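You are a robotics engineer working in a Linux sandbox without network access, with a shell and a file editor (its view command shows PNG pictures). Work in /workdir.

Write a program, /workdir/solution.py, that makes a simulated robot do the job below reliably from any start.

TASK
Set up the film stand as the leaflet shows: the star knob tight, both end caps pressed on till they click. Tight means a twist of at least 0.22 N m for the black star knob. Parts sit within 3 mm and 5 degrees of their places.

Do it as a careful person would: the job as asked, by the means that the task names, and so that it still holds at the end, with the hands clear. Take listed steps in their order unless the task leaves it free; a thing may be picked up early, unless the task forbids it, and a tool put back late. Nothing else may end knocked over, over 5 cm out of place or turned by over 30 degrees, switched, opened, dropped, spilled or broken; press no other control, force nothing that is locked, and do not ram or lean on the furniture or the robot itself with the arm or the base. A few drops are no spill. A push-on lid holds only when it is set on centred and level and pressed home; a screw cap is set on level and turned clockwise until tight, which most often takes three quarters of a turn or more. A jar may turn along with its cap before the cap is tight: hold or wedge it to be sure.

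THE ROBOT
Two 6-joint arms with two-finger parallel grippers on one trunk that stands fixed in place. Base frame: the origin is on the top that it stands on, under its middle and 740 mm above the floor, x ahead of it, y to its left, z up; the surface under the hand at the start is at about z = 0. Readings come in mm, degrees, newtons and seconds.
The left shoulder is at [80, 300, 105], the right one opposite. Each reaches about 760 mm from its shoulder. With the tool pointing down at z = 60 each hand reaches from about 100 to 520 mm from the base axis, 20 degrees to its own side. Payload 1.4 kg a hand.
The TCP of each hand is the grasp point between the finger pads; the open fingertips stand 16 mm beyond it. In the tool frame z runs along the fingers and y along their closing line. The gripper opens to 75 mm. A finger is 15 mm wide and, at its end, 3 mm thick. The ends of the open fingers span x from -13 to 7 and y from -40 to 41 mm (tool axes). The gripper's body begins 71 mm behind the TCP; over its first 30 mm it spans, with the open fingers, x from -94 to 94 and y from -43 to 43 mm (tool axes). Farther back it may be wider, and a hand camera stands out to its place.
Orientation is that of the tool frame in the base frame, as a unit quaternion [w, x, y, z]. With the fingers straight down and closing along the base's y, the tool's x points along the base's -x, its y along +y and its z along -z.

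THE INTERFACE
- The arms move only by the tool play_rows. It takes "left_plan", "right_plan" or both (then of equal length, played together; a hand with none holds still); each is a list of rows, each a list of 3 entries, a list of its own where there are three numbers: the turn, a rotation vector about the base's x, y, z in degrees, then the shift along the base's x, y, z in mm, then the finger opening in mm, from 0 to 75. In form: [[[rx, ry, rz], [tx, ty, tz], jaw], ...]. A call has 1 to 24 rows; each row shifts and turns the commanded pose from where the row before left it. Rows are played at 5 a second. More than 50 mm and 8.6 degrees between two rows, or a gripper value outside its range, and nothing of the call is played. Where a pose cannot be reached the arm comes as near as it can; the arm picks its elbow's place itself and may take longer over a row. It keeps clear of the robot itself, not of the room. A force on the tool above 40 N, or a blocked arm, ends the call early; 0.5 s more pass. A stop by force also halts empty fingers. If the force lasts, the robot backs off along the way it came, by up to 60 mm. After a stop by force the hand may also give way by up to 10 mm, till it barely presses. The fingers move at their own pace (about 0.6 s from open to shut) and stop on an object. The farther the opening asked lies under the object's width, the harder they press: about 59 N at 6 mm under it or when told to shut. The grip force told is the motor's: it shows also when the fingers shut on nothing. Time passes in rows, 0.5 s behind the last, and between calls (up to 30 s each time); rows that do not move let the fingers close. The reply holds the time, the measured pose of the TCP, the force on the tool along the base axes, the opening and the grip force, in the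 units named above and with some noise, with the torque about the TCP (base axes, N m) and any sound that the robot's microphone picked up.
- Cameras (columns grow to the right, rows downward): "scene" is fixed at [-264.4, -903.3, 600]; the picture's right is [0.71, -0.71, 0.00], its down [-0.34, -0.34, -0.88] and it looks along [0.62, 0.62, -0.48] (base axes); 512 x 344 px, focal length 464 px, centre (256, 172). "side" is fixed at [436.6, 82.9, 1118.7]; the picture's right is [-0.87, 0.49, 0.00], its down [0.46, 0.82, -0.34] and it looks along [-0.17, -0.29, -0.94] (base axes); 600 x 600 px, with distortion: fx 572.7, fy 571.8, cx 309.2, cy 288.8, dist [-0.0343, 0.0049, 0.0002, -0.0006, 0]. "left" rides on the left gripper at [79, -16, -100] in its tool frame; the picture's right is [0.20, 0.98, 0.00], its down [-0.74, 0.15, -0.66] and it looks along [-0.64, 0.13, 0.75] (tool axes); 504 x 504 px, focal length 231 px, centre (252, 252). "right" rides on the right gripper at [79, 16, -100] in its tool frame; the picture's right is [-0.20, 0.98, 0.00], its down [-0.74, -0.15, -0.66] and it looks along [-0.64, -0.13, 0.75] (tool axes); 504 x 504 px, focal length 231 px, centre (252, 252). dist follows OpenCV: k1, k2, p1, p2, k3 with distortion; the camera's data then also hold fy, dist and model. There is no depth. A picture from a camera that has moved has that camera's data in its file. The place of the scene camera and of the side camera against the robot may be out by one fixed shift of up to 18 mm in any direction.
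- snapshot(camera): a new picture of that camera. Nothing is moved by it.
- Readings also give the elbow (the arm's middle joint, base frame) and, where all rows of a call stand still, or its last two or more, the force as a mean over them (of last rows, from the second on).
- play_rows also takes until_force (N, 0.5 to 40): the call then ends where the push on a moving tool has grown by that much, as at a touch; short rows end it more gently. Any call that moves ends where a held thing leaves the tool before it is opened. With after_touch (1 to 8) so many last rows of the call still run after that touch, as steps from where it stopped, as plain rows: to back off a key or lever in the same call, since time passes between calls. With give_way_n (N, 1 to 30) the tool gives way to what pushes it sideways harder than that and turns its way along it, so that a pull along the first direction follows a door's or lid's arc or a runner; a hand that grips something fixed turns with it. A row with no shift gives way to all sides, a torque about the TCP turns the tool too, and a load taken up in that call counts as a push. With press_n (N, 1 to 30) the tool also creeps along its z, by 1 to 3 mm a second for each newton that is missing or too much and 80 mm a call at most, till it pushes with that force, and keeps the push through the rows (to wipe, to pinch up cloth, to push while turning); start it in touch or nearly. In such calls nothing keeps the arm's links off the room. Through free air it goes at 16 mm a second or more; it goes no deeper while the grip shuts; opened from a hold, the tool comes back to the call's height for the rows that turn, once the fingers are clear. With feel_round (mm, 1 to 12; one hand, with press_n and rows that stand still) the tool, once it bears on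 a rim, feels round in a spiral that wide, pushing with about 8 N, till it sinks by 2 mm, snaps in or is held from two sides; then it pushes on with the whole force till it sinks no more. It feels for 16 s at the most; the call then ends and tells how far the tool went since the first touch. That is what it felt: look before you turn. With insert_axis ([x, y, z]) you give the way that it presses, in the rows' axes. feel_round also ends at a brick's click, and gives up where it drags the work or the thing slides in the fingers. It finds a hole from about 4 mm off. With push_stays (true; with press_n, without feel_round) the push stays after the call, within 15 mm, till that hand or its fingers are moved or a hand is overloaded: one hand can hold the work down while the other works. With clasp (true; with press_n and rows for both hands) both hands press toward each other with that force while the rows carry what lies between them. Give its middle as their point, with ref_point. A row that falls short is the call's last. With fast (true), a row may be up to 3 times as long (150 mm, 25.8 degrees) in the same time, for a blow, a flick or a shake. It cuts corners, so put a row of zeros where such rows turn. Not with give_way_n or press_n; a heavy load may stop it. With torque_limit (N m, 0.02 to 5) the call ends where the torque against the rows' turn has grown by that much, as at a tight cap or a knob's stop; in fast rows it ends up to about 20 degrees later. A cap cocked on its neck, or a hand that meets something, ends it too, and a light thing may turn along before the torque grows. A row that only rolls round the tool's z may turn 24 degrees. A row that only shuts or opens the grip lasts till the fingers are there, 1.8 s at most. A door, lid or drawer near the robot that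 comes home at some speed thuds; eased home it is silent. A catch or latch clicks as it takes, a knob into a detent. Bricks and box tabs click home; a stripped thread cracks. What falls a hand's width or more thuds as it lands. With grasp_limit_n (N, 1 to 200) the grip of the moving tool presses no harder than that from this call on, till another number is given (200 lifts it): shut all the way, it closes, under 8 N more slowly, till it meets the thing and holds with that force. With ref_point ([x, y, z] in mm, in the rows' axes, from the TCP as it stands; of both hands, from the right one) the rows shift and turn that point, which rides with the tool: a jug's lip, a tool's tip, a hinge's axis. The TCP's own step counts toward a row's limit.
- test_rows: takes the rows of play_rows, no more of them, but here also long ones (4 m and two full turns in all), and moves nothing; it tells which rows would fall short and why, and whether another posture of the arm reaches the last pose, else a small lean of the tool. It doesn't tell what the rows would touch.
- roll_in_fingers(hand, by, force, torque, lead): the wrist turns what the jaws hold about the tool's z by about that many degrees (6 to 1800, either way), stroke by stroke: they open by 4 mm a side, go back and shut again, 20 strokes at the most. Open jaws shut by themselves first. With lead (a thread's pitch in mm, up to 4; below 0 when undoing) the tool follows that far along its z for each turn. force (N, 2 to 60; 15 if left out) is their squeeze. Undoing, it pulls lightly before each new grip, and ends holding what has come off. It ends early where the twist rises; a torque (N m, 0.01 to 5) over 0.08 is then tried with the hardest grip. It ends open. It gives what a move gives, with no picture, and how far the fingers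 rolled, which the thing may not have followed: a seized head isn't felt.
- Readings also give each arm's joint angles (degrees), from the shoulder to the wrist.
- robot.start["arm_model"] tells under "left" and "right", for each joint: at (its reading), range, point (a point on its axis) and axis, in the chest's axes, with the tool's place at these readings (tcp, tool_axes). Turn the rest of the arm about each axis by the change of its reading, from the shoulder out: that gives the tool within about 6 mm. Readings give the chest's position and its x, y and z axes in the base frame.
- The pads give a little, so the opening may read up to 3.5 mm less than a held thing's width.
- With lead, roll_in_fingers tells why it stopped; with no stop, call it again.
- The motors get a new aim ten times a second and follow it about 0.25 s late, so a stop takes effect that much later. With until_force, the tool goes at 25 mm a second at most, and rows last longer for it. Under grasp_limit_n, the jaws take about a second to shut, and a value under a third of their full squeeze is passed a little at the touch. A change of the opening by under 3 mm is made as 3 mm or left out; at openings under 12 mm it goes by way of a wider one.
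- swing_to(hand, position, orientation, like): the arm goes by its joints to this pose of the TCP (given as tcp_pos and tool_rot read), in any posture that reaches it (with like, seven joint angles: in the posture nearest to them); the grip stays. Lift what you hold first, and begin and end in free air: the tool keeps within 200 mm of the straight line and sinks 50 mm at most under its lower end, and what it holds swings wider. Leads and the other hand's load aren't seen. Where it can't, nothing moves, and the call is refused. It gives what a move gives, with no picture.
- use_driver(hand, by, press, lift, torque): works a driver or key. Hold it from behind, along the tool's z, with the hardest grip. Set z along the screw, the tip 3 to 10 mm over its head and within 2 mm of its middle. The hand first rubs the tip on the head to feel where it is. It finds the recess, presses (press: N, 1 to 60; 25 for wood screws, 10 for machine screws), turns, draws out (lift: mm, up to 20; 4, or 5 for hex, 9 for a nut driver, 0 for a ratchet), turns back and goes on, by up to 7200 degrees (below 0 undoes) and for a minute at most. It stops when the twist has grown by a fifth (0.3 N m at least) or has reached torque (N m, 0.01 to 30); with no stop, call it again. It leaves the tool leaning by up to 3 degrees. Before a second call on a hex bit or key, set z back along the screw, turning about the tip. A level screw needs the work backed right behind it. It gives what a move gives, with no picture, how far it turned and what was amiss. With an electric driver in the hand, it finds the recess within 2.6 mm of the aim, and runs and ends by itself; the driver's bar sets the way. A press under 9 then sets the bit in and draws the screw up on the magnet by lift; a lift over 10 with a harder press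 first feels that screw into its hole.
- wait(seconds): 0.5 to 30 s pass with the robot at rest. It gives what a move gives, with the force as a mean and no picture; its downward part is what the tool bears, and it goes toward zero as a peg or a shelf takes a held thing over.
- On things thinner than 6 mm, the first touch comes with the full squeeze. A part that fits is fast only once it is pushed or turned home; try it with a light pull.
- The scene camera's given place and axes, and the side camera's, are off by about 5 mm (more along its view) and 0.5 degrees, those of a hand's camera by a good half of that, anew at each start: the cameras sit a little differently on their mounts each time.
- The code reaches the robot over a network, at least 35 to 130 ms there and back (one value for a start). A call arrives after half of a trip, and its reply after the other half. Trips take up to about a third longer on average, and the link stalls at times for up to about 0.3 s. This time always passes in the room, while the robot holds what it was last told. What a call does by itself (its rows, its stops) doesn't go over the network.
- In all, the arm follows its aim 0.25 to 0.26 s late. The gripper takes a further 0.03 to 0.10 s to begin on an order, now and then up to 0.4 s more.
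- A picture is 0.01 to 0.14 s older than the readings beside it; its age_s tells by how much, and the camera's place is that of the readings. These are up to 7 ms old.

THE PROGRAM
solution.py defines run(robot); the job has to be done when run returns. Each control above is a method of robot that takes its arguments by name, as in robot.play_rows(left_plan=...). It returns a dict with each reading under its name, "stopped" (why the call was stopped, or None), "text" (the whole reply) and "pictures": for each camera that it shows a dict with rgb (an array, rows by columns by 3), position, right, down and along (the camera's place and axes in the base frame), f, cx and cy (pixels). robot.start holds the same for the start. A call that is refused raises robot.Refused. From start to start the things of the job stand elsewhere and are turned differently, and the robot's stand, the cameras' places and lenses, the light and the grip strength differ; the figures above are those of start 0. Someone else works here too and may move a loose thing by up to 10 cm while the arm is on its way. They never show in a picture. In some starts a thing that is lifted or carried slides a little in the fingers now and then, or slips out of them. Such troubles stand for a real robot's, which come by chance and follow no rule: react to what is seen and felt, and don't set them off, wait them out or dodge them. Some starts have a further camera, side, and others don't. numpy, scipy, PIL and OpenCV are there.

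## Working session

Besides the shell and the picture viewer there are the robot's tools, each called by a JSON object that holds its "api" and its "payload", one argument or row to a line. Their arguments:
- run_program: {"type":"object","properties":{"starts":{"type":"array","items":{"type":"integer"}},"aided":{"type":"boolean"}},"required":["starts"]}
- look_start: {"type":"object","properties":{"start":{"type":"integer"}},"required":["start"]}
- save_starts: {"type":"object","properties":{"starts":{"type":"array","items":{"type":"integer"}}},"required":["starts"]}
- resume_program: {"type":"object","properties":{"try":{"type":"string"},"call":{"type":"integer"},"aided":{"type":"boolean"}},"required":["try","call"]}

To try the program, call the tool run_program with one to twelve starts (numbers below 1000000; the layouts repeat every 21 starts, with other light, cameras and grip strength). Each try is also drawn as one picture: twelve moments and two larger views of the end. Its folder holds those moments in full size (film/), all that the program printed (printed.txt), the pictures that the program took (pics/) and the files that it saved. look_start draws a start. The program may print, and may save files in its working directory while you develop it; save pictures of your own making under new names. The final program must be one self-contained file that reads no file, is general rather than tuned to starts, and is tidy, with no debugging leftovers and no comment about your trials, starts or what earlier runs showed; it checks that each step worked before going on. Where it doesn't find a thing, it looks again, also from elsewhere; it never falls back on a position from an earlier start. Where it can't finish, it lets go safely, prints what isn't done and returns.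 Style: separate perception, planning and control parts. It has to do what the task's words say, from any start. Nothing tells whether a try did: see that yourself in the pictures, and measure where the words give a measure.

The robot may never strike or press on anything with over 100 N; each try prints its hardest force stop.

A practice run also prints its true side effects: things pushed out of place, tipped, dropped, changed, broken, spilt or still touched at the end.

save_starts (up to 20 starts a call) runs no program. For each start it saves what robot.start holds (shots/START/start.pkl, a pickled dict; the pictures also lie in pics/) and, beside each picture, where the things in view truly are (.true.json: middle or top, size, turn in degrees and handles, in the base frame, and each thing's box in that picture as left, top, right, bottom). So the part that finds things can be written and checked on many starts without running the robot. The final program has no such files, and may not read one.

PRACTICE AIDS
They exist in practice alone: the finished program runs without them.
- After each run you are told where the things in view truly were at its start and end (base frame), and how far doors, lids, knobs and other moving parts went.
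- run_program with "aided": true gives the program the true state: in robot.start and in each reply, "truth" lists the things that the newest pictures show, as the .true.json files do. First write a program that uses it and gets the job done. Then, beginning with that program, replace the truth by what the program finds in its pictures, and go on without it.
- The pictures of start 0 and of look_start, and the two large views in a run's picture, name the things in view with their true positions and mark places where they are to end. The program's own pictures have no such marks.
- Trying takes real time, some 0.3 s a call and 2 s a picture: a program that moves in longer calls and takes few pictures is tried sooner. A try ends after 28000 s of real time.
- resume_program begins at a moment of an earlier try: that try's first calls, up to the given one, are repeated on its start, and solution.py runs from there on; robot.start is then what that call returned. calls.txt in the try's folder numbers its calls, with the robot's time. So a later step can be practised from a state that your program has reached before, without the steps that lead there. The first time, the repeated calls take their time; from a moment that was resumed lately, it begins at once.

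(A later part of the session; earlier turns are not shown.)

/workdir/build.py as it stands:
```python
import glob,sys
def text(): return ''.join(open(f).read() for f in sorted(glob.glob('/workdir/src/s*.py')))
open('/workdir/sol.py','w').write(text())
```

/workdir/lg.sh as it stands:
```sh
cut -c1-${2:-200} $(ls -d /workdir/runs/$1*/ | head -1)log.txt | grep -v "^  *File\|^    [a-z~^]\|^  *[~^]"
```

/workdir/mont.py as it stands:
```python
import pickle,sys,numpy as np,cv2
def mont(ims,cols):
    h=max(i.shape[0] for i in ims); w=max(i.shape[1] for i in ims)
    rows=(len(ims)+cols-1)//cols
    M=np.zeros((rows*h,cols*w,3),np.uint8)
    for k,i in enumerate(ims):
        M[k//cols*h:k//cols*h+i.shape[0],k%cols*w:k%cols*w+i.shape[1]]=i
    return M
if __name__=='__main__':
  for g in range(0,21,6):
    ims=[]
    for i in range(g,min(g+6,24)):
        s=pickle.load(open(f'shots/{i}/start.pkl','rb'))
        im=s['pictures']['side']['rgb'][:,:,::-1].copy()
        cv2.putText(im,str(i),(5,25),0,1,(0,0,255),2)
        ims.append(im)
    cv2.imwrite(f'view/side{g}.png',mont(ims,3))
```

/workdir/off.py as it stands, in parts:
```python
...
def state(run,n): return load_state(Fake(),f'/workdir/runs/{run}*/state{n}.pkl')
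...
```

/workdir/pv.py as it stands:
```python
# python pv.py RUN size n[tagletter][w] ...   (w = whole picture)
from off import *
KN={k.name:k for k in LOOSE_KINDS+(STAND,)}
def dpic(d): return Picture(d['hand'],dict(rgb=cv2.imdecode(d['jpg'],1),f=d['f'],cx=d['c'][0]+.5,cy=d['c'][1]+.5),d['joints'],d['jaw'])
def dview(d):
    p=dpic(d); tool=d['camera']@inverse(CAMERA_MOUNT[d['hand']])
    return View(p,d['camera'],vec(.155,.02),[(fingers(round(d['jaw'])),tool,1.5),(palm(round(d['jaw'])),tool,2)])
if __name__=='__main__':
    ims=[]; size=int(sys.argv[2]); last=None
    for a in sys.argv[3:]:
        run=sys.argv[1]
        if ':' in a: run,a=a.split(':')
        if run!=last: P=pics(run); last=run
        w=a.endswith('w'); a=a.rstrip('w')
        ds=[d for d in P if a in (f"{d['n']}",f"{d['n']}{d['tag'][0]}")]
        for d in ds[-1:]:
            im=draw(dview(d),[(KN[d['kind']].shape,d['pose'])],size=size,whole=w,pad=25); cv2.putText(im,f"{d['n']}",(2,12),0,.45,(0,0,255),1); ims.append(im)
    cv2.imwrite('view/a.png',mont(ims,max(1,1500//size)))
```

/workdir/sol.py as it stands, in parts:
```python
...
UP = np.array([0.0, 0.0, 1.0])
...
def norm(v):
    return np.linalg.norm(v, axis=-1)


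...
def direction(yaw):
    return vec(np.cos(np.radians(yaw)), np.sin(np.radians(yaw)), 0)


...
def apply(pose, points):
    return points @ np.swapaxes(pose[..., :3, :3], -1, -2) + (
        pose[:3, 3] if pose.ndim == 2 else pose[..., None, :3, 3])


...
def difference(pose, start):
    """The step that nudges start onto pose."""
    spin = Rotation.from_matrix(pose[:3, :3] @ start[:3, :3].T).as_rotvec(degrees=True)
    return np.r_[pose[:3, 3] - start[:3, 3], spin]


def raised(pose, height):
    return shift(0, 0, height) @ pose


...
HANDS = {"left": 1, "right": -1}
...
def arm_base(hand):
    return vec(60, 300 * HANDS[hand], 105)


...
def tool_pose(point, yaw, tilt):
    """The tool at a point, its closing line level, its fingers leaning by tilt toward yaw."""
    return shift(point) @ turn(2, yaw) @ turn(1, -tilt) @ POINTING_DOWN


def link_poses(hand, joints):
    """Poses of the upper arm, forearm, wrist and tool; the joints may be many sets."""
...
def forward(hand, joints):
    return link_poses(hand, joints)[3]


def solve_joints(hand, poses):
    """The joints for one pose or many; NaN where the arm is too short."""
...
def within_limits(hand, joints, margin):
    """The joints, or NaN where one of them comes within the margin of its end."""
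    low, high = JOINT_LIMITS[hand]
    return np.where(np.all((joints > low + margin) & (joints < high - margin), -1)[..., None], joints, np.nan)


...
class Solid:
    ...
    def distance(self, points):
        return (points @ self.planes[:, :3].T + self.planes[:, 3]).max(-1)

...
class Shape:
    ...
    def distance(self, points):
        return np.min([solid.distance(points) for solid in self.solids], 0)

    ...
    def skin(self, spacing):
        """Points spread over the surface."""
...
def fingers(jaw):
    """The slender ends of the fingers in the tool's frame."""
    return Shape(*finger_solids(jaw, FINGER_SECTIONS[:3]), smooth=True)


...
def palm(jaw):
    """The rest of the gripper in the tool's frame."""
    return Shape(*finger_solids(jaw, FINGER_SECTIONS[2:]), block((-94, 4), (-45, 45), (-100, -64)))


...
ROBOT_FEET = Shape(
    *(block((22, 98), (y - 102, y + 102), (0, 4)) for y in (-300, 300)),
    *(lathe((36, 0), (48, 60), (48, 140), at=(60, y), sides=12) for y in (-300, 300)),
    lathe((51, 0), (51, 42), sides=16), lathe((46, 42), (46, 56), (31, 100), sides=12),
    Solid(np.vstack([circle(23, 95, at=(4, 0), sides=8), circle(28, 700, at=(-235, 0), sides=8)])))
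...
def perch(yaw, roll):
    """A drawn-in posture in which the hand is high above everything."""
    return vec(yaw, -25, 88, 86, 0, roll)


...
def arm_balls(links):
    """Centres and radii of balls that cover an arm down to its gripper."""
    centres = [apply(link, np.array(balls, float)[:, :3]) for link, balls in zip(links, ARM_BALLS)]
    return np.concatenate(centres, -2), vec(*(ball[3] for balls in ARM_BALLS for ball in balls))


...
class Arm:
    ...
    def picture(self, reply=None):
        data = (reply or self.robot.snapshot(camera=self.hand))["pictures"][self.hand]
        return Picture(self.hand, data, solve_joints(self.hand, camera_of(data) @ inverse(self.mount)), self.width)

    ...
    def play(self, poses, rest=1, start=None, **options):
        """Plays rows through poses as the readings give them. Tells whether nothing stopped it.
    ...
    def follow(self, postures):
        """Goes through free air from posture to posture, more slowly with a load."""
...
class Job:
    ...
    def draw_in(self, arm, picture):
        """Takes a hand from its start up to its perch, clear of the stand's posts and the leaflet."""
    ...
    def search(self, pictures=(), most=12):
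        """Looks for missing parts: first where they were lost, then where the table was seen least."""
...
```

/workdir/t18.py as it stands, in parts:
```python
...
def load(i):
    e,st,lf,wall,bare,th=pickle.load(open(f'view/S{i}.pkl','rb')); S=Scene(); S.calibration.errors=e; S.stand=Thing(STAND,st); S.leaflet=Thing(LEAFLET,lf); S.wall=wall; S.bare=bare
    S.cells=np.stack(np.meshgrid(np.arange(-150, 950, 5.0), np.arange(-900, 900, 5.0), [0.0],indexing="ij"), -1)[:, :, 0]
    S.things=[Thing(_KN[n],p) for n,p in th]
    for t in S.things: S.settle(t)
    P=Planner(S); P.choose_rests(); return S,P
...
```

{"api": "run_program", "payload": {
  "starts": [43,44,47,45,50,41]
}}

```text
start 43: the program ran to its end; ended at 700 s after 362 calls; force stops 0; side effects: none; picture: runs/035_start43/film.png
truly, at the start (base frame, mm): cork brake disc middle [293.0, 310.0, 5.0], turned 6.0 degrees; red core plug middle [486.0, 294.0, 15.0], turned -19.0 degrees; black film roll middle [547.0, 211.0, 30.0], turned -84.0 degrees; yellow core plug middle [452.0, 451.0, 15.0], turned -29.0 degrees; steel pressure ring middle [622.0, 317.0, 5.0], turned 42.0 degrees; white guide roller middle [210.0, 186.0, 38.0], turned 149.0 degrees; white guide roller middle [71.0, -120.0, 38.0], turned -44.0 degrees; tie bar middle [265.0, 181.0, 5.0], turned 21.0 degrees; black star knob middle [156.0, -18.0, 12.0], turned 85.0 degrees; green end cap middle [190.0, 134.0, 8.0], turned 80.0 degrees; green end cap middle [75.0, 42.0, 8.0], turned -118.0 degrees; roller holder middle [237.0, -74.0, 20.0], turned -135.0 degrees; leaflet middle [501.0, -92.0, 133.0], turned -131.0 degrees
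truly, at the end (base frame, mm): cork brake disc middle [403.0, 162.0, 17.0], turned -14.0 degrees; red core plug middle [403.0, 163.0, 37.0], turned -64.0 degrees; black film roll middle [402.0, 162.0, 62.0], turned -93.0 degrees; yellow core plug middle [402.0, 162.0, 87.0], turned -70.0 degrees; steel pressure ring middle [403.0, 162.0, 107.0], turned 23.0 degrees; white guide roller middle [329.0, 117.0, 50.0], turned 136.0 degrees; white guide roller middle [325.0, 56.0, 50.0], turned -43.0 degrees; tie bar middle [327.0, 87.0, 92.0], turned -94.0 degrees; black star knob middle [403.0, 163.0, 124.0], turned -166.0 degrees; green end cap middle [329.0, 117.0, 106.0], turned 84.0 degrees; green end cap middle [325.0, 57.0, 106.0], turned -58.0 degrees
Setback: the tie bar is not where it was.
Setback: the fingers did not get the green end cap.

start 44: the program ran to its end; ended at 483 s after 246 calls; force stops 0; side effects: none; picture: runs/035_start44/film.png
truly, at the start (base frame, mm): cork brake disc middle [432.0, 309.0, 5.0], turned -12.0 degrees; red core plug middle [381.0, 420.0, 15.0], turned 63.0 degrees; black film roll middle [669.0, 431.0, 30.0], turned -75.0 degrees; yellow core plug middle [286.0, 287.0, 15.0], turned -15.0 degrees; steel pressure ring middle [481.0, 558.0, 5.0], turned -4.0 degrees; white guide roller middle [123.0, -3.0, 38.0], turned -147.0 degrees; white guide roller middle [384.0, 134.0, 50.0], turned 15.0 degrees; tie bar middle [139.0, 118.0, 5.0], turned 74.0 degrees; black star knob middle [52.0, -89.0, 12.0], turned 53.0 degrees; green end cap middle [356.0, -150.0, 8.0], turned -95.0 degrees; green end cap middle [289.0, -156.0, 8.0], turned -44.0 degrees; roller holder middle [237.0, -74.0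, 20.0], turned -135.0 degrees; leaflet middle [560.0, 0.0, 133.0], turned -130.0 degrees
truly, at the end (base frame, mm): cork brake disc middle [402.0, 163.0, 17.0], turned -33.0 degrees; red core plug middle [403.0, 163.0, 37.0], turned 23.0 degrees; black film roll middle [403.0, 163.0, 62.0], turned -107.0 degrees; yellow core plug middle [404.0, 163.0, 87.0], turned -31.0 degrees; steel pressure ring middle [402.0, 163.0, 107.0], turned 38.0 degrees; white guide roller middle [123.0, -3.0, 38.0], turned -147.0 degrees; white guide roller middle [191.0, 3.0, 38.0], turned 19.0 degrees; tie bar middle [139.0, 118.0, 5.0], turned 74.0 degrees; black star knob middle [52.0, -89.0, 12.0], turned 53.0 degrees; green end cap middle [356.0, -150.0, 8.0], turned -95.0 degrees; green end cap middle [289.0, -156.0, 8.0], turned -44.0 degrees
Setback: the steel pressure ring slipped out of the fingers.
Setback: the left arm fell short.
Setback: the black star knob is not where it was.
Setback: the fingers did not get the black star knob.
Setback: the black star knob is not where it was.
Setback: the fingers did not get the black star knob.
Setback: the black star knob is not where it was.
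Setback: the fingers did not get the black star knob.
Setback: the black star knob is not where it was.
Setback: the fingers did not get the black star knob.
Can't finish: the black star knob could not be fitted. Not fitted: black star knob, white guide roller, white guide roller, tie bar, green end cap, green end cap.

start 47: the program ran to its end; ended at 708 s after 385 calls; force stops 0; side effects: none; picture: runs/035_start47/film.png
truly, at the start (base frame, mm): cork brake disc middle [468.0, 545.0, 5.0], turned 72.0 degrees; red core plug middle [351.0, 404.0, 15.0], turned -163.0 degrees; black film roll middle [628.0, 198.0, 30.0], turned 57.0 degrees; yellow core plug middle [545.0, 239.0, 15.0], turned -125.0 degrees; steel pressure ring middle [530.0, 378.0, 5.0], turned -134.0 degrees; white guide roller middle [390.0, 258.0, 50.0], turned 56.0 degrees; white guide roller middle [124.0, -74.0, 38.0], turned 151.0 degrees; tie bar middle [241.0, 322.0, 5.0], turned 52.0 degrees; black star knob middle [157.0, 73.0, 12.0], turned -25.0 degrees; green end cap middle [322.0, 312.0, 8.0], turned -131.0 degrees; green end cap middle [220.0, 90.0, 8.0], turned 166.0 degrees; leaflet middle [435.0, -23.0, 133.0], turned -133.0 degrees; roller holder middle [237.0, -4.0, 20.0], turned -135.0 degrees
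truly, at the end (base frame, mm): cork brake disc middle [403.0, 233.0, 17.0], turned 23.0 degrees; red core plug middle [402.0, 233.0, 37.0], turned 170.0 degrees; black film roll middle [402.0, 233.0, 62.0], turned 77.0 degrees; yellow core plug middle [403.0, 232.0, 87.0], turned -76.0 degrees; steel pressure ring middle [402.0, 233.0, 107.0], turned -161.0 degrees; white guide roller middle [325.0, 127.0, 50.0], turned 75.0 degrees; white guide roller middle [329.0, 187.0, 50.0], turned -161.0 degrees; tie bar middle [326.0, 157.0, 92.0], turned -93.0 degrees; black star knob middle [403.0, 233.0, 124.0], turned 58.0 degrees; green end cap middle [325.0, 127.0, 106.0], turned 179.0 degrees; green end cap middle [329.0, 187.0, 106.0], turned -156.0 degrees; leaflet middle [435.0, -23.0, 133.0], turned -133.0 degrees; roller holder middle [237.0, -4.0, 20.0], turned -135.0 degrees

start 45: the program ran to its end; ended at 636 s after 349 calls; force stops 0; side effects: none; picture: runs/035_start45/film.png
truly, at the start (base frame, mm): cork brake disc middle [46.0, -122.0, 5.0], turned 5.0 degrees; red core plug middle [238.0, 57.0, 15.0], turned -141.0 degrees; black film roll middle [171.0, 213.0, 30.0], turned 15.0 degrees; yellow core plug middle [201.0, -162.0, 15.0], turned 139.0 degrees; steel pressure ring middle [166.0, 80.0, 5.0], turned -56.0 degrees; white guide roller middle [658.0, -413.0, 38.0], turned -166.0 degrees; white guide roller middle [467.0, -259.0, 38.0], turned 89.0 degrees; tie bar middle [456.0, -406.0, 5.0], turned 84.0 degrees; black star knob middle [644.0, -317.0, 12.0], turned -143.0 degrees; green end cap middle [334.0, -319.0, 8.0], turned -165.0 degrees; green end cap middle [292.0, -298.0, 8.0], turned 89.0 degrees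; roller holder middle [537.0, -261.0, 20.0], turned -38.0 degrees; leaflet middle [580.0, -3.0, 133.0], turned -37.0 degrees
truly, at the end (base frame, mm): cork brake disc middle [332.0, -92.0, 17.0], turned 13.0 degrees; red core plug middle [333.0, -92.0, 37.0], turned -162.0 degrees; black film roll middle [333.0, -92.0, 62.0], turned -86.0 degrees; yellow core plug middle [332.0, -92.0, 87.0], turned 152.0 degrees; steel pressure ring middle [333.0, -92.0, 107.0], turned -90.0 degrees; white guide roller middle [438.0, -170.0, 50.0], turned -132.0 degrees; white guide roller middle [378.0, -167.0, 50.0], turned 80.0 degrees; tie bar middle [408.0, -167.0, 92.0], turned 177.0 degrees; black star knob middle [332.0, -92.0, 124.0], turned -101.0 degrees; green end cap middle [438.0, -170.0, 106.0], turned -149.0 degrees; green end cap middle [378.0, -166.0, 106.0], turned 115.0 degrees

start 50: the program ran to its end; ended at 691 s after 378 calls; force stops 0; side effects: none; picture: runs/035_start50/film.png
truly, at the start (base frame, mm): cork brake disc middle [497.0, 212.0, 5.0], turned -64.0 degrees; red core plug middle [551.0, 451.0, 15.0], turned -34.0 degrees; black film roll middle [269.0, 306.0, 30.0], turned 176.0 degrees; yellow core plug middle [469.0, 383.0, 15.0], turned -2.0 degrees; steel pressure ring middle [711.0, 321.0, 5.0], turned -166.0 degrees; white guide roller middle [264.0, -35.0, 38.0], turned -113.0 degrees; white guide roller middle [157.0, 218.0, 38.0], turned -58.0 degrees; tie bar middle [68.0, 141.0, 5.0], turned 152.0 degrees; black star knob middle [-2.0, -165.0, 12.0], turned 23.0 degrees; green end cap middle [222.0, 202.0, 8.0], turned -63.0 degrees; green end cap middle [120.0, 25.0, 8.0], turned -82.0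 degrees; roller holder middle [166.0, -74.0, 20.0], turned -135.0 degrees; leaflet middle [488.0, -42.0, 133.0], turned -142.0 degrees
truly, at the end (base frame, mm): cork brake disc middle [332.0, 163.0, 17.0], turned -95.0 degrees; red core plug middle [332.0, 163.0, 37.0], turned -81.0 degrees; black film roll middle [331.0, 163.0, 62.0], turned 123.0 degrees; yellow core plug middle [331.0, 162.0, 87.0], turned -47.0 degrees; steel pressure ring middle [332.0, 162.0, 107.0], turned 70.0 degrees; white guide roller middle [258.0, 116.0, 50.0], turned -85.0 degrees; white guide roller middle [255.0, 56.0, 50.0], turned -112.0 degrees; tie bar middle [256.0, 87.0, 92.0], turned 87.0 degrees; black star knob middle [332.0, 163.0, 124.0], turned 0.0 degrees; green end cap middle [255.0, 57.0, 106.0], turned -140.0 degrees; green end cap middle [258.0, 117.0, 106.0], turned -56.0 degrees; roller holder middle [166.0, -74.0, 20.0], turned -135.0 degrees; leaflet middle [488.0, -42.0, 133.0], turned -142.0 degrees
Setback: the fingers did not get the cork brake disc.

start 41: the program ran to its end; ended at 701 s after 380 calls; force stops 0; side effects: none; picture: runs/035_start41/film.png
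truly, at the start (base frame, mm): cork brake disc middle [283.0, -61.0, 5.0], turned -166.0 degrees; red core plug middle [106.0, -58.0, 15.0], turned 118.0 degrees; black film roll middle [254.0, 177.0, 30.0], turned 20.0 degrees; yellow core plug middle [481.0, -165.0, 15.0], turned 96.0 degrees; steel pressure ring middle [456.0, 5.0, 5.0], turned 119.0 degrees; white guide roller middle [319.0, -266.0, 50.0], turned 156.0 degrees; white guide roller middle [484.0, -467.0, 38.0], turned -26.0 degrees; tie bar middle [182.0, -386.0, 5.0], turned -109.0 degrees; black star knob middle [448.0, -588.0, 12.0], turned 10.0 degrees; green end cap middle [223.0, -272.0, 8.0], turned -108.0 degrees; green end cap middle [261.0, -477.0, 8.0], turned -15.0 degrees; roller holder middle [420.0, -485.0, 20.0], turned -90.0 degrees
truly, at the end (base frame, mm): cork brake disc middle [370.0, -200.0, 17.0], turned 158.0 degrees; red core plug middle [369.0, -200.0, 37.0], turned 65.0 degrees; black film roll middle [369.0, -200.0, 62.0], turned -4.0 degrees; yellow core plug middle [369.0, -200.0, 87.0], turned 29.0 degrees; steel pressure ring middle [370.0, -201.0, 107.0], turned 92.0 degrees; white guide roller middle [390.0, -330.0, 50.0], turned 179.0 degrees; white guide roller middle [350.0, -285.0, 50.0], turned -23.0 degrees; tie bar middle [370.0, -308.0, 92.0], turned -48.0 degrees; black star knob middle [370.0, -200.0, 124.0], turned 102.0 degrees; green end cap middle [390.0, -330.0, 106.0], turned -90.0 degrees; green end cap middle [350.0, -285.0, 106.0], turned 24.0 degrees; roller holder middle [420.0, -485.0, 20.0], turned -90.0 degrees
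Setback: the black film roll is not where it was.
Setback: the right arm fell short.
Setback: the right arm fell short.
```

```bash
cd /workdir; bash lg.sh 035_start44 230 | sed -n '/taken steel/,$p' | head -90; echo; bash lg.sh 035_start43 230 | grep -B8 -A6 "did not get"; echo;  bash lg.sh 035_start50 230 | grep -B8 -A6 "did not get"; echo;  bash lg.sh 035_start41 230 | grep -B4 -A3 "fell short"
```

```text
[157 266s] STATE taken steel pressure ring
[158 270s] ODD l 24 [ -82.4 -414.1   82.9] {} [507.8, 421.7, 132.6] F [0.5, 0.0, -0.3] M [0.01, 0.01, 0.02] w 0.0 ['stopped in row 12 (left hand): the held thing left the tool; the commanded pose is now the measured one']
[159 271s] SETBACK the steel pressure ring slipped out of the fingers
[159 271s] LOSE steel pressure ring [507.67 417.64 129.28]
[161 276s]    l 11 [-0.3 -0.1 39.9] {'until_force': 15} [521.2, 426.6, 177.0] F [-4.4, -2.0, -3.0] M [0.07, -0.28, 0.02] w 15.0 []
[161 276s] STATE recovered
[162 279s] SETBACK the left arm fell short
[162 279s] STATE recovered
[164 283s] look left [ 18.  21.  58.  71.  -1. -59.]
[164 283s] parts 12 [] last steel pressure ring [542.04 379.66   0.  ] q0.78
[164 283s] PLAN steel pressure ring [542.04 379.66   0.  ] left tilt 16 cost 2.4 lift 35/35 back 0 skew 0
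[166 286s] obs steel pressure ring s0.63 sh1.00 [541.7 380.6   0.1] [541.7 380.6   0. ]
[168 288s] obs steel pressure ring s0.60 sh1.00 [541.8 379.3   0.3] [541.6 379.9   0.2]
[169 290s]    l 5 [  0.4   0.2 -17.6] {'until_force': 12} [540.3, 381.7, 24.5] F [0.0, -0.5, 1.5] M [-0.03, 0.02, -0.01] w 49.0 []
[170 291s] grip 30.6
[171 293s] STATE taken steel pressure ring
[173 297s] load steel pressure ring s0.78 sh0.81 shift [ 0.5 -0.   0.  -0.4  0.3  0.2] at [ -2.83  53.66 136.78]
[173 297s] obs film stand s0.77 sh0.54 [365.7 124.1  -0.2] [365.2 124.   -0.1]
[173 297s] load steel pressure ring s0.77 sh0.81 shift [ 0.   0.1 -0.1 -0.3  0.1  0.1] at [ -2.98  53.6  136.82]
[175 298s] load steel pressure ring s0.75 sh0.81 shift [-0.   0.1  0.1 -0.1 -0.1  0. ] at [ -0.32  54.91 133.65]
[175 298s] obs film stand s0.80 sh0.53 [365.8 123.8   0. ] [365.3 124.   -0.1]
[175 298s] load steel pressure ring s0.76 sh0.81 shift [-0.1  0.   0.1 -0.1 -0.1  0. ] at [ -0.32  54.95 133.52]
[178 302s]    l 6 [ 0.4  0.5 -8.8] {'until_force': 8} [402.3, 159.2, 141.4] F [1.8, 0.1, 0.5] M [0.06, -0.01, -0.02] w 30.6 []
[178 302s] sunk 8.3 [1.25 0.29]
[178 302s] sunk 8.3 [1.25 0.29]
[179 304s]    l 5 [ -1.2  -0.4 -15.7] {'until_force': 8} [400.7, 159.1, 126.9] F [1.0, 0.3, 1.3] M [-0.02, 0.05, -0.03] w 30.6 []
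[179 304s] sunk 22.8 [-0.45  0.27]
[182 307s] seat 0 steel pressure ring s0.83 sh0.62 n78 [-1.  -0.4 -0.3]
[182 307s] seat 24.0 steel pressure ring s0.86 sh0.85 n107 [-1.8 -0.3  1. ]
[182 307s] STATE fitted steel pressure ring
[182 307s] PLAN black star knob [ 52.2  -90.36   0.  ] left tilt 32 cost 7.5 lift 25/25 back 0 skew 0
[185 315s] obs black star knob None [ 52.2 -90.4   0. ]
[185 315s] LOSE black star knob [ 52.2  -90.36   0.  ]
[185 315s] SETBACK the black star knob is not where it was
[186 318s]    l 4 [-0.   0.3 40. ] {'until_force': 15} [41.5, -103.0, 115.4] F [-1.0, 0.8, 0.7] M [-0.04, -0.03, 0.0] w 58.8 []
[186 318s] STATE recovered
[188 324s] look left [ -90.    0.   79.   76.   -0. -108.]
[188 324s] parts 12 [] last black star knob [ 46.81 -93.95   0.  ] q0.71
[188 324s] PLAN black star knob [ 46.81 -93.95   0.  ] left tilt 8 cost 9.5 lift 25/25 back 45 skew 0
[191 338s] obs black star knob s0.67 sh0.91 [ 54.9 -93.2   0.3] [ 54.9 -93.    0.2]
[192 340s] ODD l 4 [  8.  -28.9 -32.5] {} [31.0, -68.6, 70.1] F [-1.1, 0.3, 1.0] M [0.02, 0.02, -0.04] w 58.8 ["left hand out of reach, approached as far as the arm can: row 2 (row 2: the arm would meet the robot's body; short by 
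[193 340s] obs black star knob s0.58 sh0.91 [ 55.4 -92.3   0.6] [ 55.1 -92.4   0.4]
[194 341s] ODD l 13 [  6.4 -35.2 -42.6] {'until_force': 12} [31.1, -68.6, 70.0] F [0.3, 0.5, 0.4] M [0.04, 0.02, -0.01] w 58.8 ["left hand out of reach, approached as far as the arm can: row 1 (row 1: the arm would meet the robot'
[195 342s] LOSE black star knob [ 55.1  -92.43   0.42]
[195 342s] SETBACK the fingers did not get the black star knob
[196 345s]    l 4 [ 0.   0.3 40. ] {'until_force': 15} [31.4, -68.4, 106.4] F [0.7, -0.2, -0.8] M [0.0, 0.02, 0.03] w 58.8 []
[196 345s] STATE recovered
[198 349s] look left [-90.  -0.  80.  75.   0. 108.]
[198 349s] parts 12 [] last black star knob [ 51.93 -93.27   0.  ] q0.69
[198 349s] PLAN black star knob [ 51.93 -93.27   0.  ] left tilt 32 cost 15.3 lift 25/25 back 0 skew 0
[201 360s] obs black star knob None [ 51.9 -93.3   0. ]
[201 360s] LOSE black star knob [ 51.93 -93.27   0.  ]
[201 360s] SETBACK the black star knob is not where it was
[202 362s]    l 4 [-0.   0.3 40. ] {'until_force': 15} [42.1, -107.0, 115.8] F [-0.3, 3.4, -0.8] M [0.0, -0.03, 0.0] w 58.8 []
[202 362s] STATE recovered
[204 368s] look left [ -91.    0.   79.   76.    0. -107.]
[204 368s] parts 12 [] last black star knob [ 45.67 -93.77   0.  ] q0.67
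[204 368s] PLAN black star knob [ 45.67 -93.77   0.  ] left tilt 8 cost 17.8 lift 25/25 back 45 skew 0
[207 383s] obs black star knob s0.71 sh0.92 [ 54.2 -92.8   0.5] [ 54.3 -92.5   0.2]
[208 384s] ODD l 4 [  9.3 -26.7 -34.4] {} [31.5, -68.6, 69.8] F [0.6, 0.0, 0.6] M [0.04, 0.0, -0.03] w 58.8 ["left hand out of reach, approached as far as the arm can: row 2 (row 2: the arm would meet the robot's body; short by 15
[209 384s] obs black star knob s0.57 sh0.91 [ 54.6 -92.6   0.7] [ 54.4 -92.4   0.5]
[210 385s] ODD l 13 [  5.8 -35.3 -42.2] {'until_force': 12} [31.6, -68.5, 69.8] F [-0.2, 0.2, 0.4] M [0.02, 0.03, 0.04] w 58.8 ["left hand out of reach, approached as far as the arm can: row 1 (row 1: the arm would meet the robot'
[211 386s] LOSE black star knob [ 54.44 -92.43   0.45]
[211 386s] SETBACK the fingers did not get the black star knob
[212 389s]    l 4 [ 0.   0.3 40. ] {'until_force': 15} [32.3, -69.9, 105.6] F [0.1, -0.2, -1.0] M [-0.01, 0.04, 0.04] w 58.8 []
[212 389s] STATE recovered
[214 393s] look left [-90.   0.  79.  76.   1. 108.]
[214 393s] parts 12 [] last black star knob [ 51.74 -92.96   0.  ] q0.68
[214 393s] PLAN black star knob [ 51.74 -92.96   0.  ] left tilt 32 cost 23.3 lift 25/25 back 0 skew 0
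[217 404s] obs black star knob None [ 51.7 -93.    0. ]
[217 404s] LOSE black star knob [ 51.74 -92.96   0.  ]
[217 404s] SETBACK the black star knob is not where it was
[218 407s]    l 4 [-0.   0.3 40. ] {'until_force': 15} [44.2, -107.3, 115.5] F [-0.5, 3.1, -2.1] M [-0.03, 0.0, -0.01] w 58.8 []
[218 407s] STATE recovered
[220 412s] look left [ -90.   -0.   80.   76.   -0. -107.]
[220 412s] parts 12 [] last black star knob [ 45.12 -93.83   0.  ] q0.65
[220 412s] PLAN black star knob [ 45.12 -93.83   0.  ] left tilt 8 cost 26.2 lift 25/25 back 45 skew 0
[223 427s] obs black star knob s0.69 sh0.91 [ 53.  -92.7   0.4] [ 53.1 -92.5   0.2]
[224 429s] ODD l 5 [  9.1 -27.2 -34.9] {} [30.3, -68.1, 69.7] F [-0.9, 1.8, 0.2] M [0.03, 0.03, 0.06] w 58.8 ["left hand out of reach, approached as far as the arm can: row 2 (row 2: the arm would meet the robot's body; short by 9
[225 429s] obs black star knob s0.66 sh0.91 [ 53.9 -92.1   0.8] [ 53.4 -92.1   0.5]
[226 430s] ODD l 13 [  6.4 -35.6 -41.9] {'until_force': 12} [31.4, -68.8, 69.2] F [-0.6, 2.6, -1.4] M [0.0, 0.03, 0.02] w 58.8 ["left hand out of reach, approached as far as the arm can: row 1 (row 1: the arm would meet the robot'
[227 431s] LOSE black star knob [ 53.43 -92.09   0.52]
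[227 431s] SETBACK the fingers did not get the black star knob
[228 433s]    l 4 [ 0.   0.4 40. ] {'until_force': 15} [31.5, -69.6, 107.2] F [-0.3, -0.5, -1.8] M [-0.04, 0.02, 0.02] w 58.8 []
[228 433s] STATE recovered
[230 438s] look left [-90.  -0.  79.  76.   0. 108.]
[230 438s] parts 12 [] last black star knob [ 51.1  -92.92   0.  ] q0.68
[230 438s] PLAN black star knob [ 51.1  -92.92   0.  ] left tilt 32 cost 31.4 lift 25/25 back 0 skew 0
[233 448s] obs black star knob None [ 51.1 -92.9   0. ]
[233 448s] LOSE black star knob [ 51.1  -92.92   0.  ]

[323 628s] seat 10.0 green end cap s1.00 sh0.60 n28 [-0.1 -1.  -1.7]
[323 628s] STATE fitted green end cap
[323 628s] PLAN green end cap [77.38 47.52  0.  ] left tilt 0 cost 3.9 lift 21/21 back 0 skew 0
[325 633s] obs green end cap s1.00 sh1.00 [77.2 39.3 -0.1] [77.2 39.5 -0. ]
[326 634s] ODD l 4 [  0.1  -9.1 -32.6] {} [61.5, 34.7, 65.2] F [0.5, 0.8, 0.9] M [0.01, -0.02, 0.01] w 32.9 ["left hand out of reach, approached as far as the arm can: row 2 (row 2: the arm would meet the robot's body; short by 11
[327 634s] obs green end cap s1.00 sh1.00 [77.5 38.8 -0.1] [77.4 39.2 -0.1]
[328 635s] ODD l 10 [ -0.2  -7.1 -42.5] {'until_force': 12} [61.5, 34.8, 65.2] F [-0.2, 0.2, 0.6] M [0.04, -0.02, 0.0] w 32.9 ["left hand out of reach, approached as far as the arm can: row 1 (row 1: the arm would meet the robot's
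[329 636s] LOSE green end cap [77.38 39.19 -0.08]
[329 636s] SETBACK the fingers did not get the green end cap
[330 638s]    l 4 [ 0. -0. 40.] {'until_force': 15} [60.8, 33.7, 103.4] F [-0.2, 0.5, -1.3] M [-0.02, -0.07, 0.0] w 32.9 []
[330 638s] STATE recovered
[334 650s] look right [ 90.   0.  80.  75.  -0. 107.]
[334 650s] parts 12 [] last green end cap [75.4  46.24  0.  ] q0.88
[334 650s] PLAN green end cap [75.4  46.24  0.  ] right tilt 16 cost 4.5 lift 21/21 back 0 skew 0
[337 663s] obs green end cap s1.00 sh1.00 [80.5 41.6 -0.1] [80.4 41.6 -0.1]

[52 70s] parts 12 [] last white guide roller [157.99 219.22   0.  ] q0.66
[52 70s] STATE survey
[52 70s] PLAN cork brake disc [497.24 214.08   0.  ] left tilt 8 cost 8.1 lift 80/125 back 0 skew 0
[54 102s] obs cork brake disc s0.98 sh1.00 [497.  207.9  -0. ] [497. 208.  -0.]
[56 103s] obs cork brake disc None [497. 208.  -0.]
[57 105s] ODD l 5 [ -1.5  -0.8 -17.4] {'until_force': 12} [498.6, 215.5, 25.1] F [-1.6, 0.0, 1.6] M [0.12, -0.09, 0.01] w 74.8 ["stopped in row 5 (left hand): the force on the tool changed by as much as was asked; the commanded po
[58 106s] LOSE cork brake disc [496.97 207.96  -0.04]
[58 106s] SETBACK the fingers did not get the cork brake disc
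[59 108s]    l 4 [ 0.1 -0.  40. ] {'until_force': 15} [499.1, 215.0, 63.3] F [-2.7, -0.4, -1.4] M [0.01, -0.02, 0.01] w 74.9 []
[59 108s] STATE recovered
[61 113s] look left [  0.  -0.  80.  74.   0. 108.]
[61 113s] parts 12 [] last cork brake disc [508.9  280.85   0.  ] q0.83
[61 113s] PLAN cork brake disc [508.9  280.85   0.  ] left tilt 8 cost 8.1 lift 80/125 back 0 skew 0
[63 118s] obs cork brake disc s0.97 sh1.00 [508.1 276.   -0.1] [508.1 276.   -0. ]

[97 169s] obs black film roll s0.64 sh1.00 [255.9 179.4   2.1] [256.2 178.7   1. ]
[98 171s]    r 5 [ -2.   -0.8 -18.8] {'until_force': 12} [253.3, 177.5, 38.6] F [1.9, 5.2, 1.0] M [-0.06, 0.01, 0.0] w 71.4 []
[99 173s] grip 53.8
[100 175s] STATE taken black film roll
[101 180s] SETBACK the right arm fell short
[102 184s] SETBACK the right arm fell short
[103 186s]    r 4 [-0.  -0.1 40. ] {'until_force': 15} [205.1, 18.9, 105.2] F [-0.6, -1.7, -2.3] M [0.06, 0.03, 0.0] w 53.0 []
[105 187s] load NOT SEEN
[107 190s] ODD r 8 [ -2.7  -7.5 -23.6] {'until_force': 8} [211.3, 48.0, 65.4] F [-1.9, -5.6, 13.5] M [-0.02, 0.09, 0.01] w 53.0 ["stopped in row 3 (right hand): the force on the tool changed by as much as was asked; the commanded 
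```

```bash
cd /workdir && bash lg.sh 035_start41 200 | sed -n '/fitted red/,/fitted black film/p' | head -70; python -W ignore pv.py 035_start50 480 54ow 56ow 035_start44:185ow 035_start44:191ow 035_start41:105lw; cat > t26.py <<'E'
from off import *
J,_=state('035_start44',196); print(J.calibration.errors)
E
python t26.py
```

```text
[88 154s] STATE fitted red core plug
[88 154s] PLAN black film roll [253.08 177.03   0.  ] right tilt 24 cost 3.6 lift 105/105 back 0 skew 0
[90 159s] obs black film roll None [253.1 177.    0. ]
[90 159s] LOSE black film roll [253.08 177.03   0.  ]
[90 159s] SETBACK the black film roll is not where it was
[91 162s]    r 7 [-0.  -0.1 39.9] {'until_force': 15} [249.0, 174.5, 132.1] F [-3.1, -6.5, -3.9] M [0.06, 0.01, -0.05] w 71.4 []
[91 162s] STATE recovered
[93 165s] look right [ 72.  20.  60.  70.   1. -59.]
[93 165s] parts 12 [] last black film roll [256.14 180.02   0.  ] q0.65
[93 165s] PLAN black film roll [256.14 180.02   0.  ] right tilt 24 cost 3.9 lift 105/105 back 0 skew 0
[95 168s] obs black film roll s0.67 sh1.00 [257.1 179.3   1.8] [257.2 178.6   0.7]
[97 169s] obs black film roll s0.64 sh1.00 [255.9 179.4   2.1] [256.2 178.7   1. ]
[98 171s]    r 5 [ -2.   -0.8 -18.8] {'until_force': 12} [253.3, 177.5, 38.6] F [1.9, 5.2, 1.0] M [-0.06, 0.01, 0.0] w 71.4 []
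[99 173s] grip 53.8
[100 175s] STATE taken black film roll
[101 180s] SETBACK the right arm fell short
[102 184s] SETBACK the right arm fell short
[103 186s]    r 4 [-0.  -0.1 40. ] {'until_force': 15} [205.1, 18.9, 105.2] F [-0.6, -1.7, -2.3] M [0.06, 0.03, 0.0] w 53.0 []
[105 187s] load NOT SEEN
[107 190s] ODD r 8 [ -2.7  -7.5 -23.6] {'until_force': 8} [211.3, 48.0, 65.4] F [-1.9, -5.6, 13.5] M [-0.02, 0.09, 0.01] w 53.0 ["stopped in row 3 (right hand): the force on the tool changed by as muc
[109 194s] STATE recovered
[109 194s] PLAN black film roll [214.16  49.68   0.  ] right tilt 16 cost 3.0 lift 105/105 back 0 skew 0
[111 196s] obs black film roll s0.77 sh1.00 [213.9  47.    0.8] [214.1  46.7   0.4]
[113 197s] obs black film roll s0.72 sh1.00 [215.1  46.8   0.5] [214.6  46.8   0.4]
[114 199s]    r 5 [  0.6   0.6 -19.1] {'until_force': 12} [211.8, 45.0, 41.8] F [0.0, -1.1, 0.5] M [0.0, 0.01, -0.04] w 73.2 []
[115 201s] grip 54.3
[116 202s] STATE taken black film roll
[118 206s] load black film roll s0.75 sh0.88 shift [ 0.8 -0.3 -0.7 -0.3  0.3  0.1] at [ -0.74  55.92 139.43]
[118 206s] obs film stand s0.90 sh0.85 [ 370.6 -254.5   -1.3] [ 370.6 -254.5   -1. ]
[118 206s] load black film roll s0.75 sh0.88 shift [ 0.  0. -0. -0.  0.  0.] at [ -0.81  55.85 139.52]
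[120 208s] load black film roll s0.78 sh0.87 shift [-0.1 -0.1  0.1  0.1 -0.1 -0.1] at [ -2.93  53.98 132.15]
[120 208s] obs film stand s0.87 sh0.81 [ 370.8 -254.4   -1.3] [ 370.6 -254.5   -1. ]
[120 208s] load black film roll s0.78 sh0.87 shift [-0. -0. -0.  0. -0. -0.] at [ -3.    53.91 132.2 ]
[123 212s]    r 7 [ -0.7  -0.8 -10.2] {'until_force': 8} [367.9, -199.7, 157.6] F [1.7, -0.1, 0.9] M [0.0, 0.05, 0.03] w 53.4 []
[123 212s] sunk 7.3 [ 0.09 -0.52]
[123 212s] sunk 7.3 [ 0.09 -0.52]
[124 216s]    r 19 [  0.1   0.6 -86.7] {'until_force': 8} [368.3, -198.3, 71.3] F [-1.1, 0.4, -0.1] M [0.0, 0.03, -0.01] w 53.4 []
[124 216s] sunk 93.6 [0.26 0.81]
[127 220s] seat 0 black film roll s0.92 sh0.92 n187 [-0.4 -0.  -2.2]
[127 220s] seat 94.0 black film roll s0.21 sh1.00 n177 [-0.5 -1.8 91.9]
[127 220s] STATE fitted black film roll
{'left': array([-0.16,  0.2 ,  0.28,  3.08,  1.5 ,  1.31,  0.05, -0.11,  1.77,  0.91, -1.82,  0.73, -0.1 ,  0.14, -0.05]), 'right': array([ 1.44,  0.41,  0.15,  2.2 , -2.36, -0.19, -0.63,  0.14, -0.22, -1.58, -2.64,  1.23,  0.02, -0.24,  0.09])}
```

View /workdir/view/a.png

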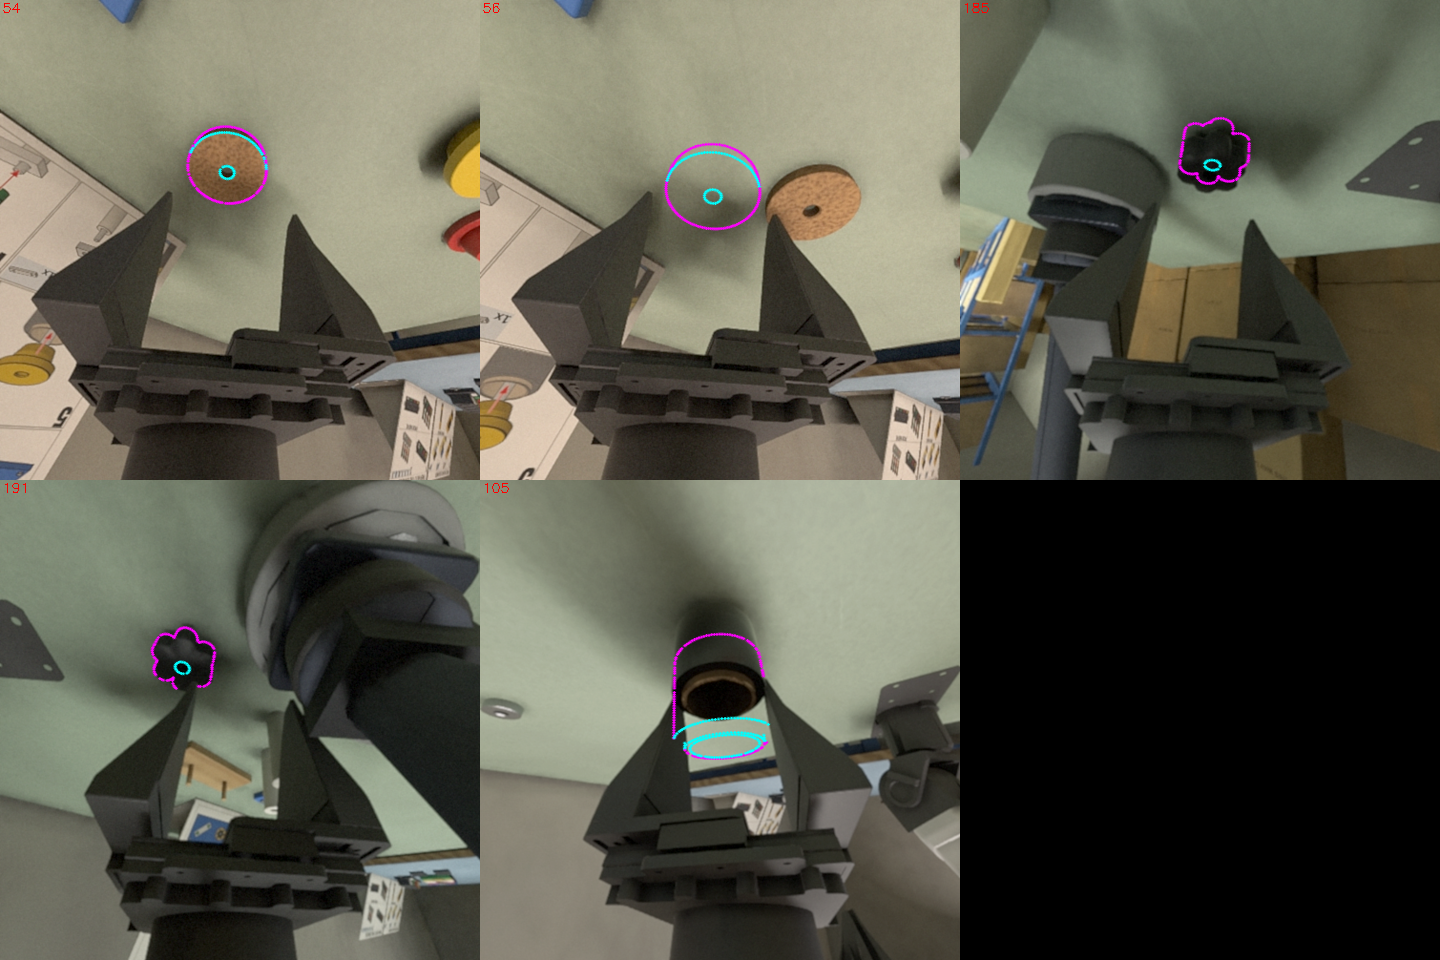

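```bash
cd /workdir
cat > x2.py <<'E'
def run(robot):
    import pickle
    J = Job(robot); rng = np.random.default_rng(0); out = []
    for hand, arm in J.arms.items(): J.draw_in(arm, arm.picture(robot.start))
    for hand, arm in J.arms.items():
        s = HANDS[hand]; arm.follow([perch(-s * 40, 0)]); arm.play([], rest=3); n = 0
        while n < 330:
            r, a = rng.uniform(50, 130), rng.uniform(-110, 110); p = direction(a) * r + UP * rng.uniform(15, 90)
            if n % 5 == 4: p = arm_base(hand) * (1, 1, 0) + direction(rng.uniform(-120, 120)) * rng.uniform(70, 190) + UP * rng.uniform(15, 150)
            T = tool_pose(p, rng.uniform(0, 360), rng.uniform(-20, 45)); q, q1 = (within_limits(hand, solve_joints(hand, x), 2) for x in (T, raised(T, 70)))
            if not (np.isfinite(q).all() and np.isfinite(q1).all()): continue
            jaw = float(rng.choice([33, 59, 75])); hi = perch(q1[0], q1[5])
            poses = [arm.reading] + list(forward(hand, np.vstack([np.linspace(arm.joints, hi, 5)[1:], np.linspace(hi, q1, 11)[1:]]))) + [raised(T, z) for z in np.linspace(70, 0, 11)[1:]]
            steps = [difference(b, a) for a, b in zip(poses, poses[1:])]
            try: r = robot.test_rows(**{hand + '_plan': [[st[3:].tolist(), st[:3].tolist(), jaw] for st in steps]})
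            except robot.Refused as e: r = dict(text='REFUSED ' + str(e))
            out.append((hand, jaw, np.array(poses[1:]), r['text'])); n += 1
        arm.follow([perch(0, 0)])
    pickle.dump(out, open('tests.pkl', 'wb'))
E
python build.py; cat sol.py x2.py > solution.py
```

```text
(no output)
```

{"api": "run_program", "payload": {
  "starts": [0]
}}

```text
start 0: the program ran to its end; ended at 114 s after 672 calls; force stops 0; side effects: none; picture: runs/036_start0/film.png
truly, at the start (base frame, mm): cork brake disc middle [344.0, 16.0, 5.0], turned -126.0 degrees; red core plug middle [520.0, 46.0, 15.0], turned 92.0 degrees; black film roll middle [454.0, -71.0, 30.0], turned 80.0 degrees; yellow core plug middle [146.0, -27.0, 15.0], turned 171.0 degrees; steel pressure ring middle [390.0, 150.0, 5.0], turned -4.0 degrees; white guide roller middle [481.0, -252.0, 38.0], turned 125.0 degrees; white guide roller middle [253.0, -227.0, 38.0], turned -173.0 degrees; tie bar middle [238.0, -198.0, 5.0], turned 162.0 degrees; black star knob middle [371.0, -678.0, 12.0], turned -105.0 degrees; green end cap middle [250.0, -327.0, 8.0], turned -105.0 degrees; green end cap middle [266.0, -587.0, 8.0], turned 151.0 degrees; roller holder middle [420.0, -485.0, 20.0], turned -90.0 degrees; leaflet middle [634.0, -231.0, 133.0], turned -97.0 degrees
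truly, at the end (base frame, mm): cork brake disc middle [344.0, 16.0, 5.0], turned -126.0 degrees; red core plug middle [520.0, 46.0, 15.0], turned 92.0 degrees; black film roll middle [454.0, -71.0, 30.0], turned 80.0 degrees; yellow core plug middle [146.0, -27.0, 15.0], turned 171.0 degrees; steel pressure ring middle [390.0, 150.0, 5.0], turned -4.0 degrees; white guide roller middle [481.0, -252.0, 38.0], turned 125.0 degrees; white guide roller middle [253.0, -227.0, 38.0], turned -173.0 degrees; tie bar middle [238.0, -198.0, 5.0], turned 162.0 degrees; black star knob middle [371.0, -678.0, 12.0], turned -105.0 degrees; green end cap middle [250.0, -327.0, 8.0], turned -105.0 degrees; green end cap middle [266.0, -587.0, 8.0], turned 151.0 degrees; roller holder middle [420.0, -485.0, 20.0], turned -90.0 degrees; leaflet middle [634.0, -231.0, 133.0], turned -97.0 degrees
```

```bash
cd /workdir && cat > t27.py <<'E'
import pickle,re,collections
D=pickle.load(open('runs/036_start0/tests.pkl','rb'))
c=collections.Counter(); ex={}
for h,j,P,t in D:
    m=re.search(r'row (\d+): ([^;)]*)',t); k=m.group(2) if m else re.sub(r'[-\d.]+','#',t)[:80]; c[k]+=1; ex[k]=t
for k,v in c.items(): print(v,k,'|',ex[k][:500])
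E
python t27.py
```

```text
313 the arm would meet the robot's body | right hand would fall short: row 14, 15, 16, 17, 18, 19, 20, 21, 22, 23, 24 (row 14: the arm would meet the robot's body; short by 12.0 mm and 2.0 degrees; no clear posture reaches the last pose from here; it does with the tool turned by [-2.0, 15.0, 2.0] degrees about the base axes)
346 every row is in reach | every row is in reach
1 joint 4 at its end (1 is at the shoulder | right hand would fall short: row 1 (row 1: joint 4 at its end (1 is at the shoulder); short by 83.0 mm and 12.0 degrees; another posture of the arm reaches the last pose)
```

```bash
cd /workdir && cat > t27.py <<'E'
from off import *
import re
D=pickle.load(open('runs/036_start0/tests.pkl','rb'))
X=[]
for i,(h,j,P,t) in enumerate(D):
    m=re.search(r'row (\d+): the arm would meet',t)
    if not m and 'every' not in t: continue
    k=int(m.group(1))-1 if m else 24
    for r in range(max(0,min(k,23)-3),min(k+1,24)): X.append((h,j,P[r],r==k,norm(P[-1][:2,3])<135,i))
def parts(h,j,T):
    q=solve_joints(h,T); Lk=link_poses(h,q); c,rad=arm_balls(Lk); o={}
    sets=dict(fing=(apply(T,fingers(int(j)).skin(4)),0),palm=(apply(T,palm(int(j)).skin(10)),0),fore=(c[5:10],rad[5:10]),wrist=(c[10:13],rad[10:13]),tool=(c[13:],rad[13:]))
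    return sets,c,rad
if __name__=='__main__':
  R=[]
  for h,j,T,y,pole,i in X:
    sets,c,rad=parts(h,j,T)
    R.append([min((ROBOT_FEET.solids[k].distance(p)-w).min() for k in range(2,7)) for p,w in sets.values()]+[y,pole])
  R=np.array(R); g=R[:,:5].min(1); y=R[:,5]>0
  for pole in (1,0):
    m=R[:,6]==pole; print('pole' if pole else 'own base')
    for k,n in enumerate('fing palm fore wrist tool'.split()):
        a=m&(R[:,:5].argmin(1)==k)
        if (a&y).any(): print(n,(a&y).sum(),'pos',np.percentile(g[a&y],[5,50,90,100]).round(),'neg',np.percentile(R[m&~y,k],[0,2,10]).round())
E
python -W ignore t27.py
```

```text
pole
fing 70 pos [-24.   8.  52.  70.] neg [-29. -20.  -7.]
palm 156 pos [-20. -10.  31.  71.] neg [-24. -19. -11.]
wrist 38 pos [-20.  -7.  -2.  43.] neg [-13.  -4.  10.]
own base
fing 3 pos [47. 54. 85. 93.] neg [-1.  8. 32.]
palm 42 pos [-6. 23. 50. 58.] neg [-6.  0. 15.]
tool 4 pos [35. 39. 55. 61.] neg [14. 21. 37.]
```

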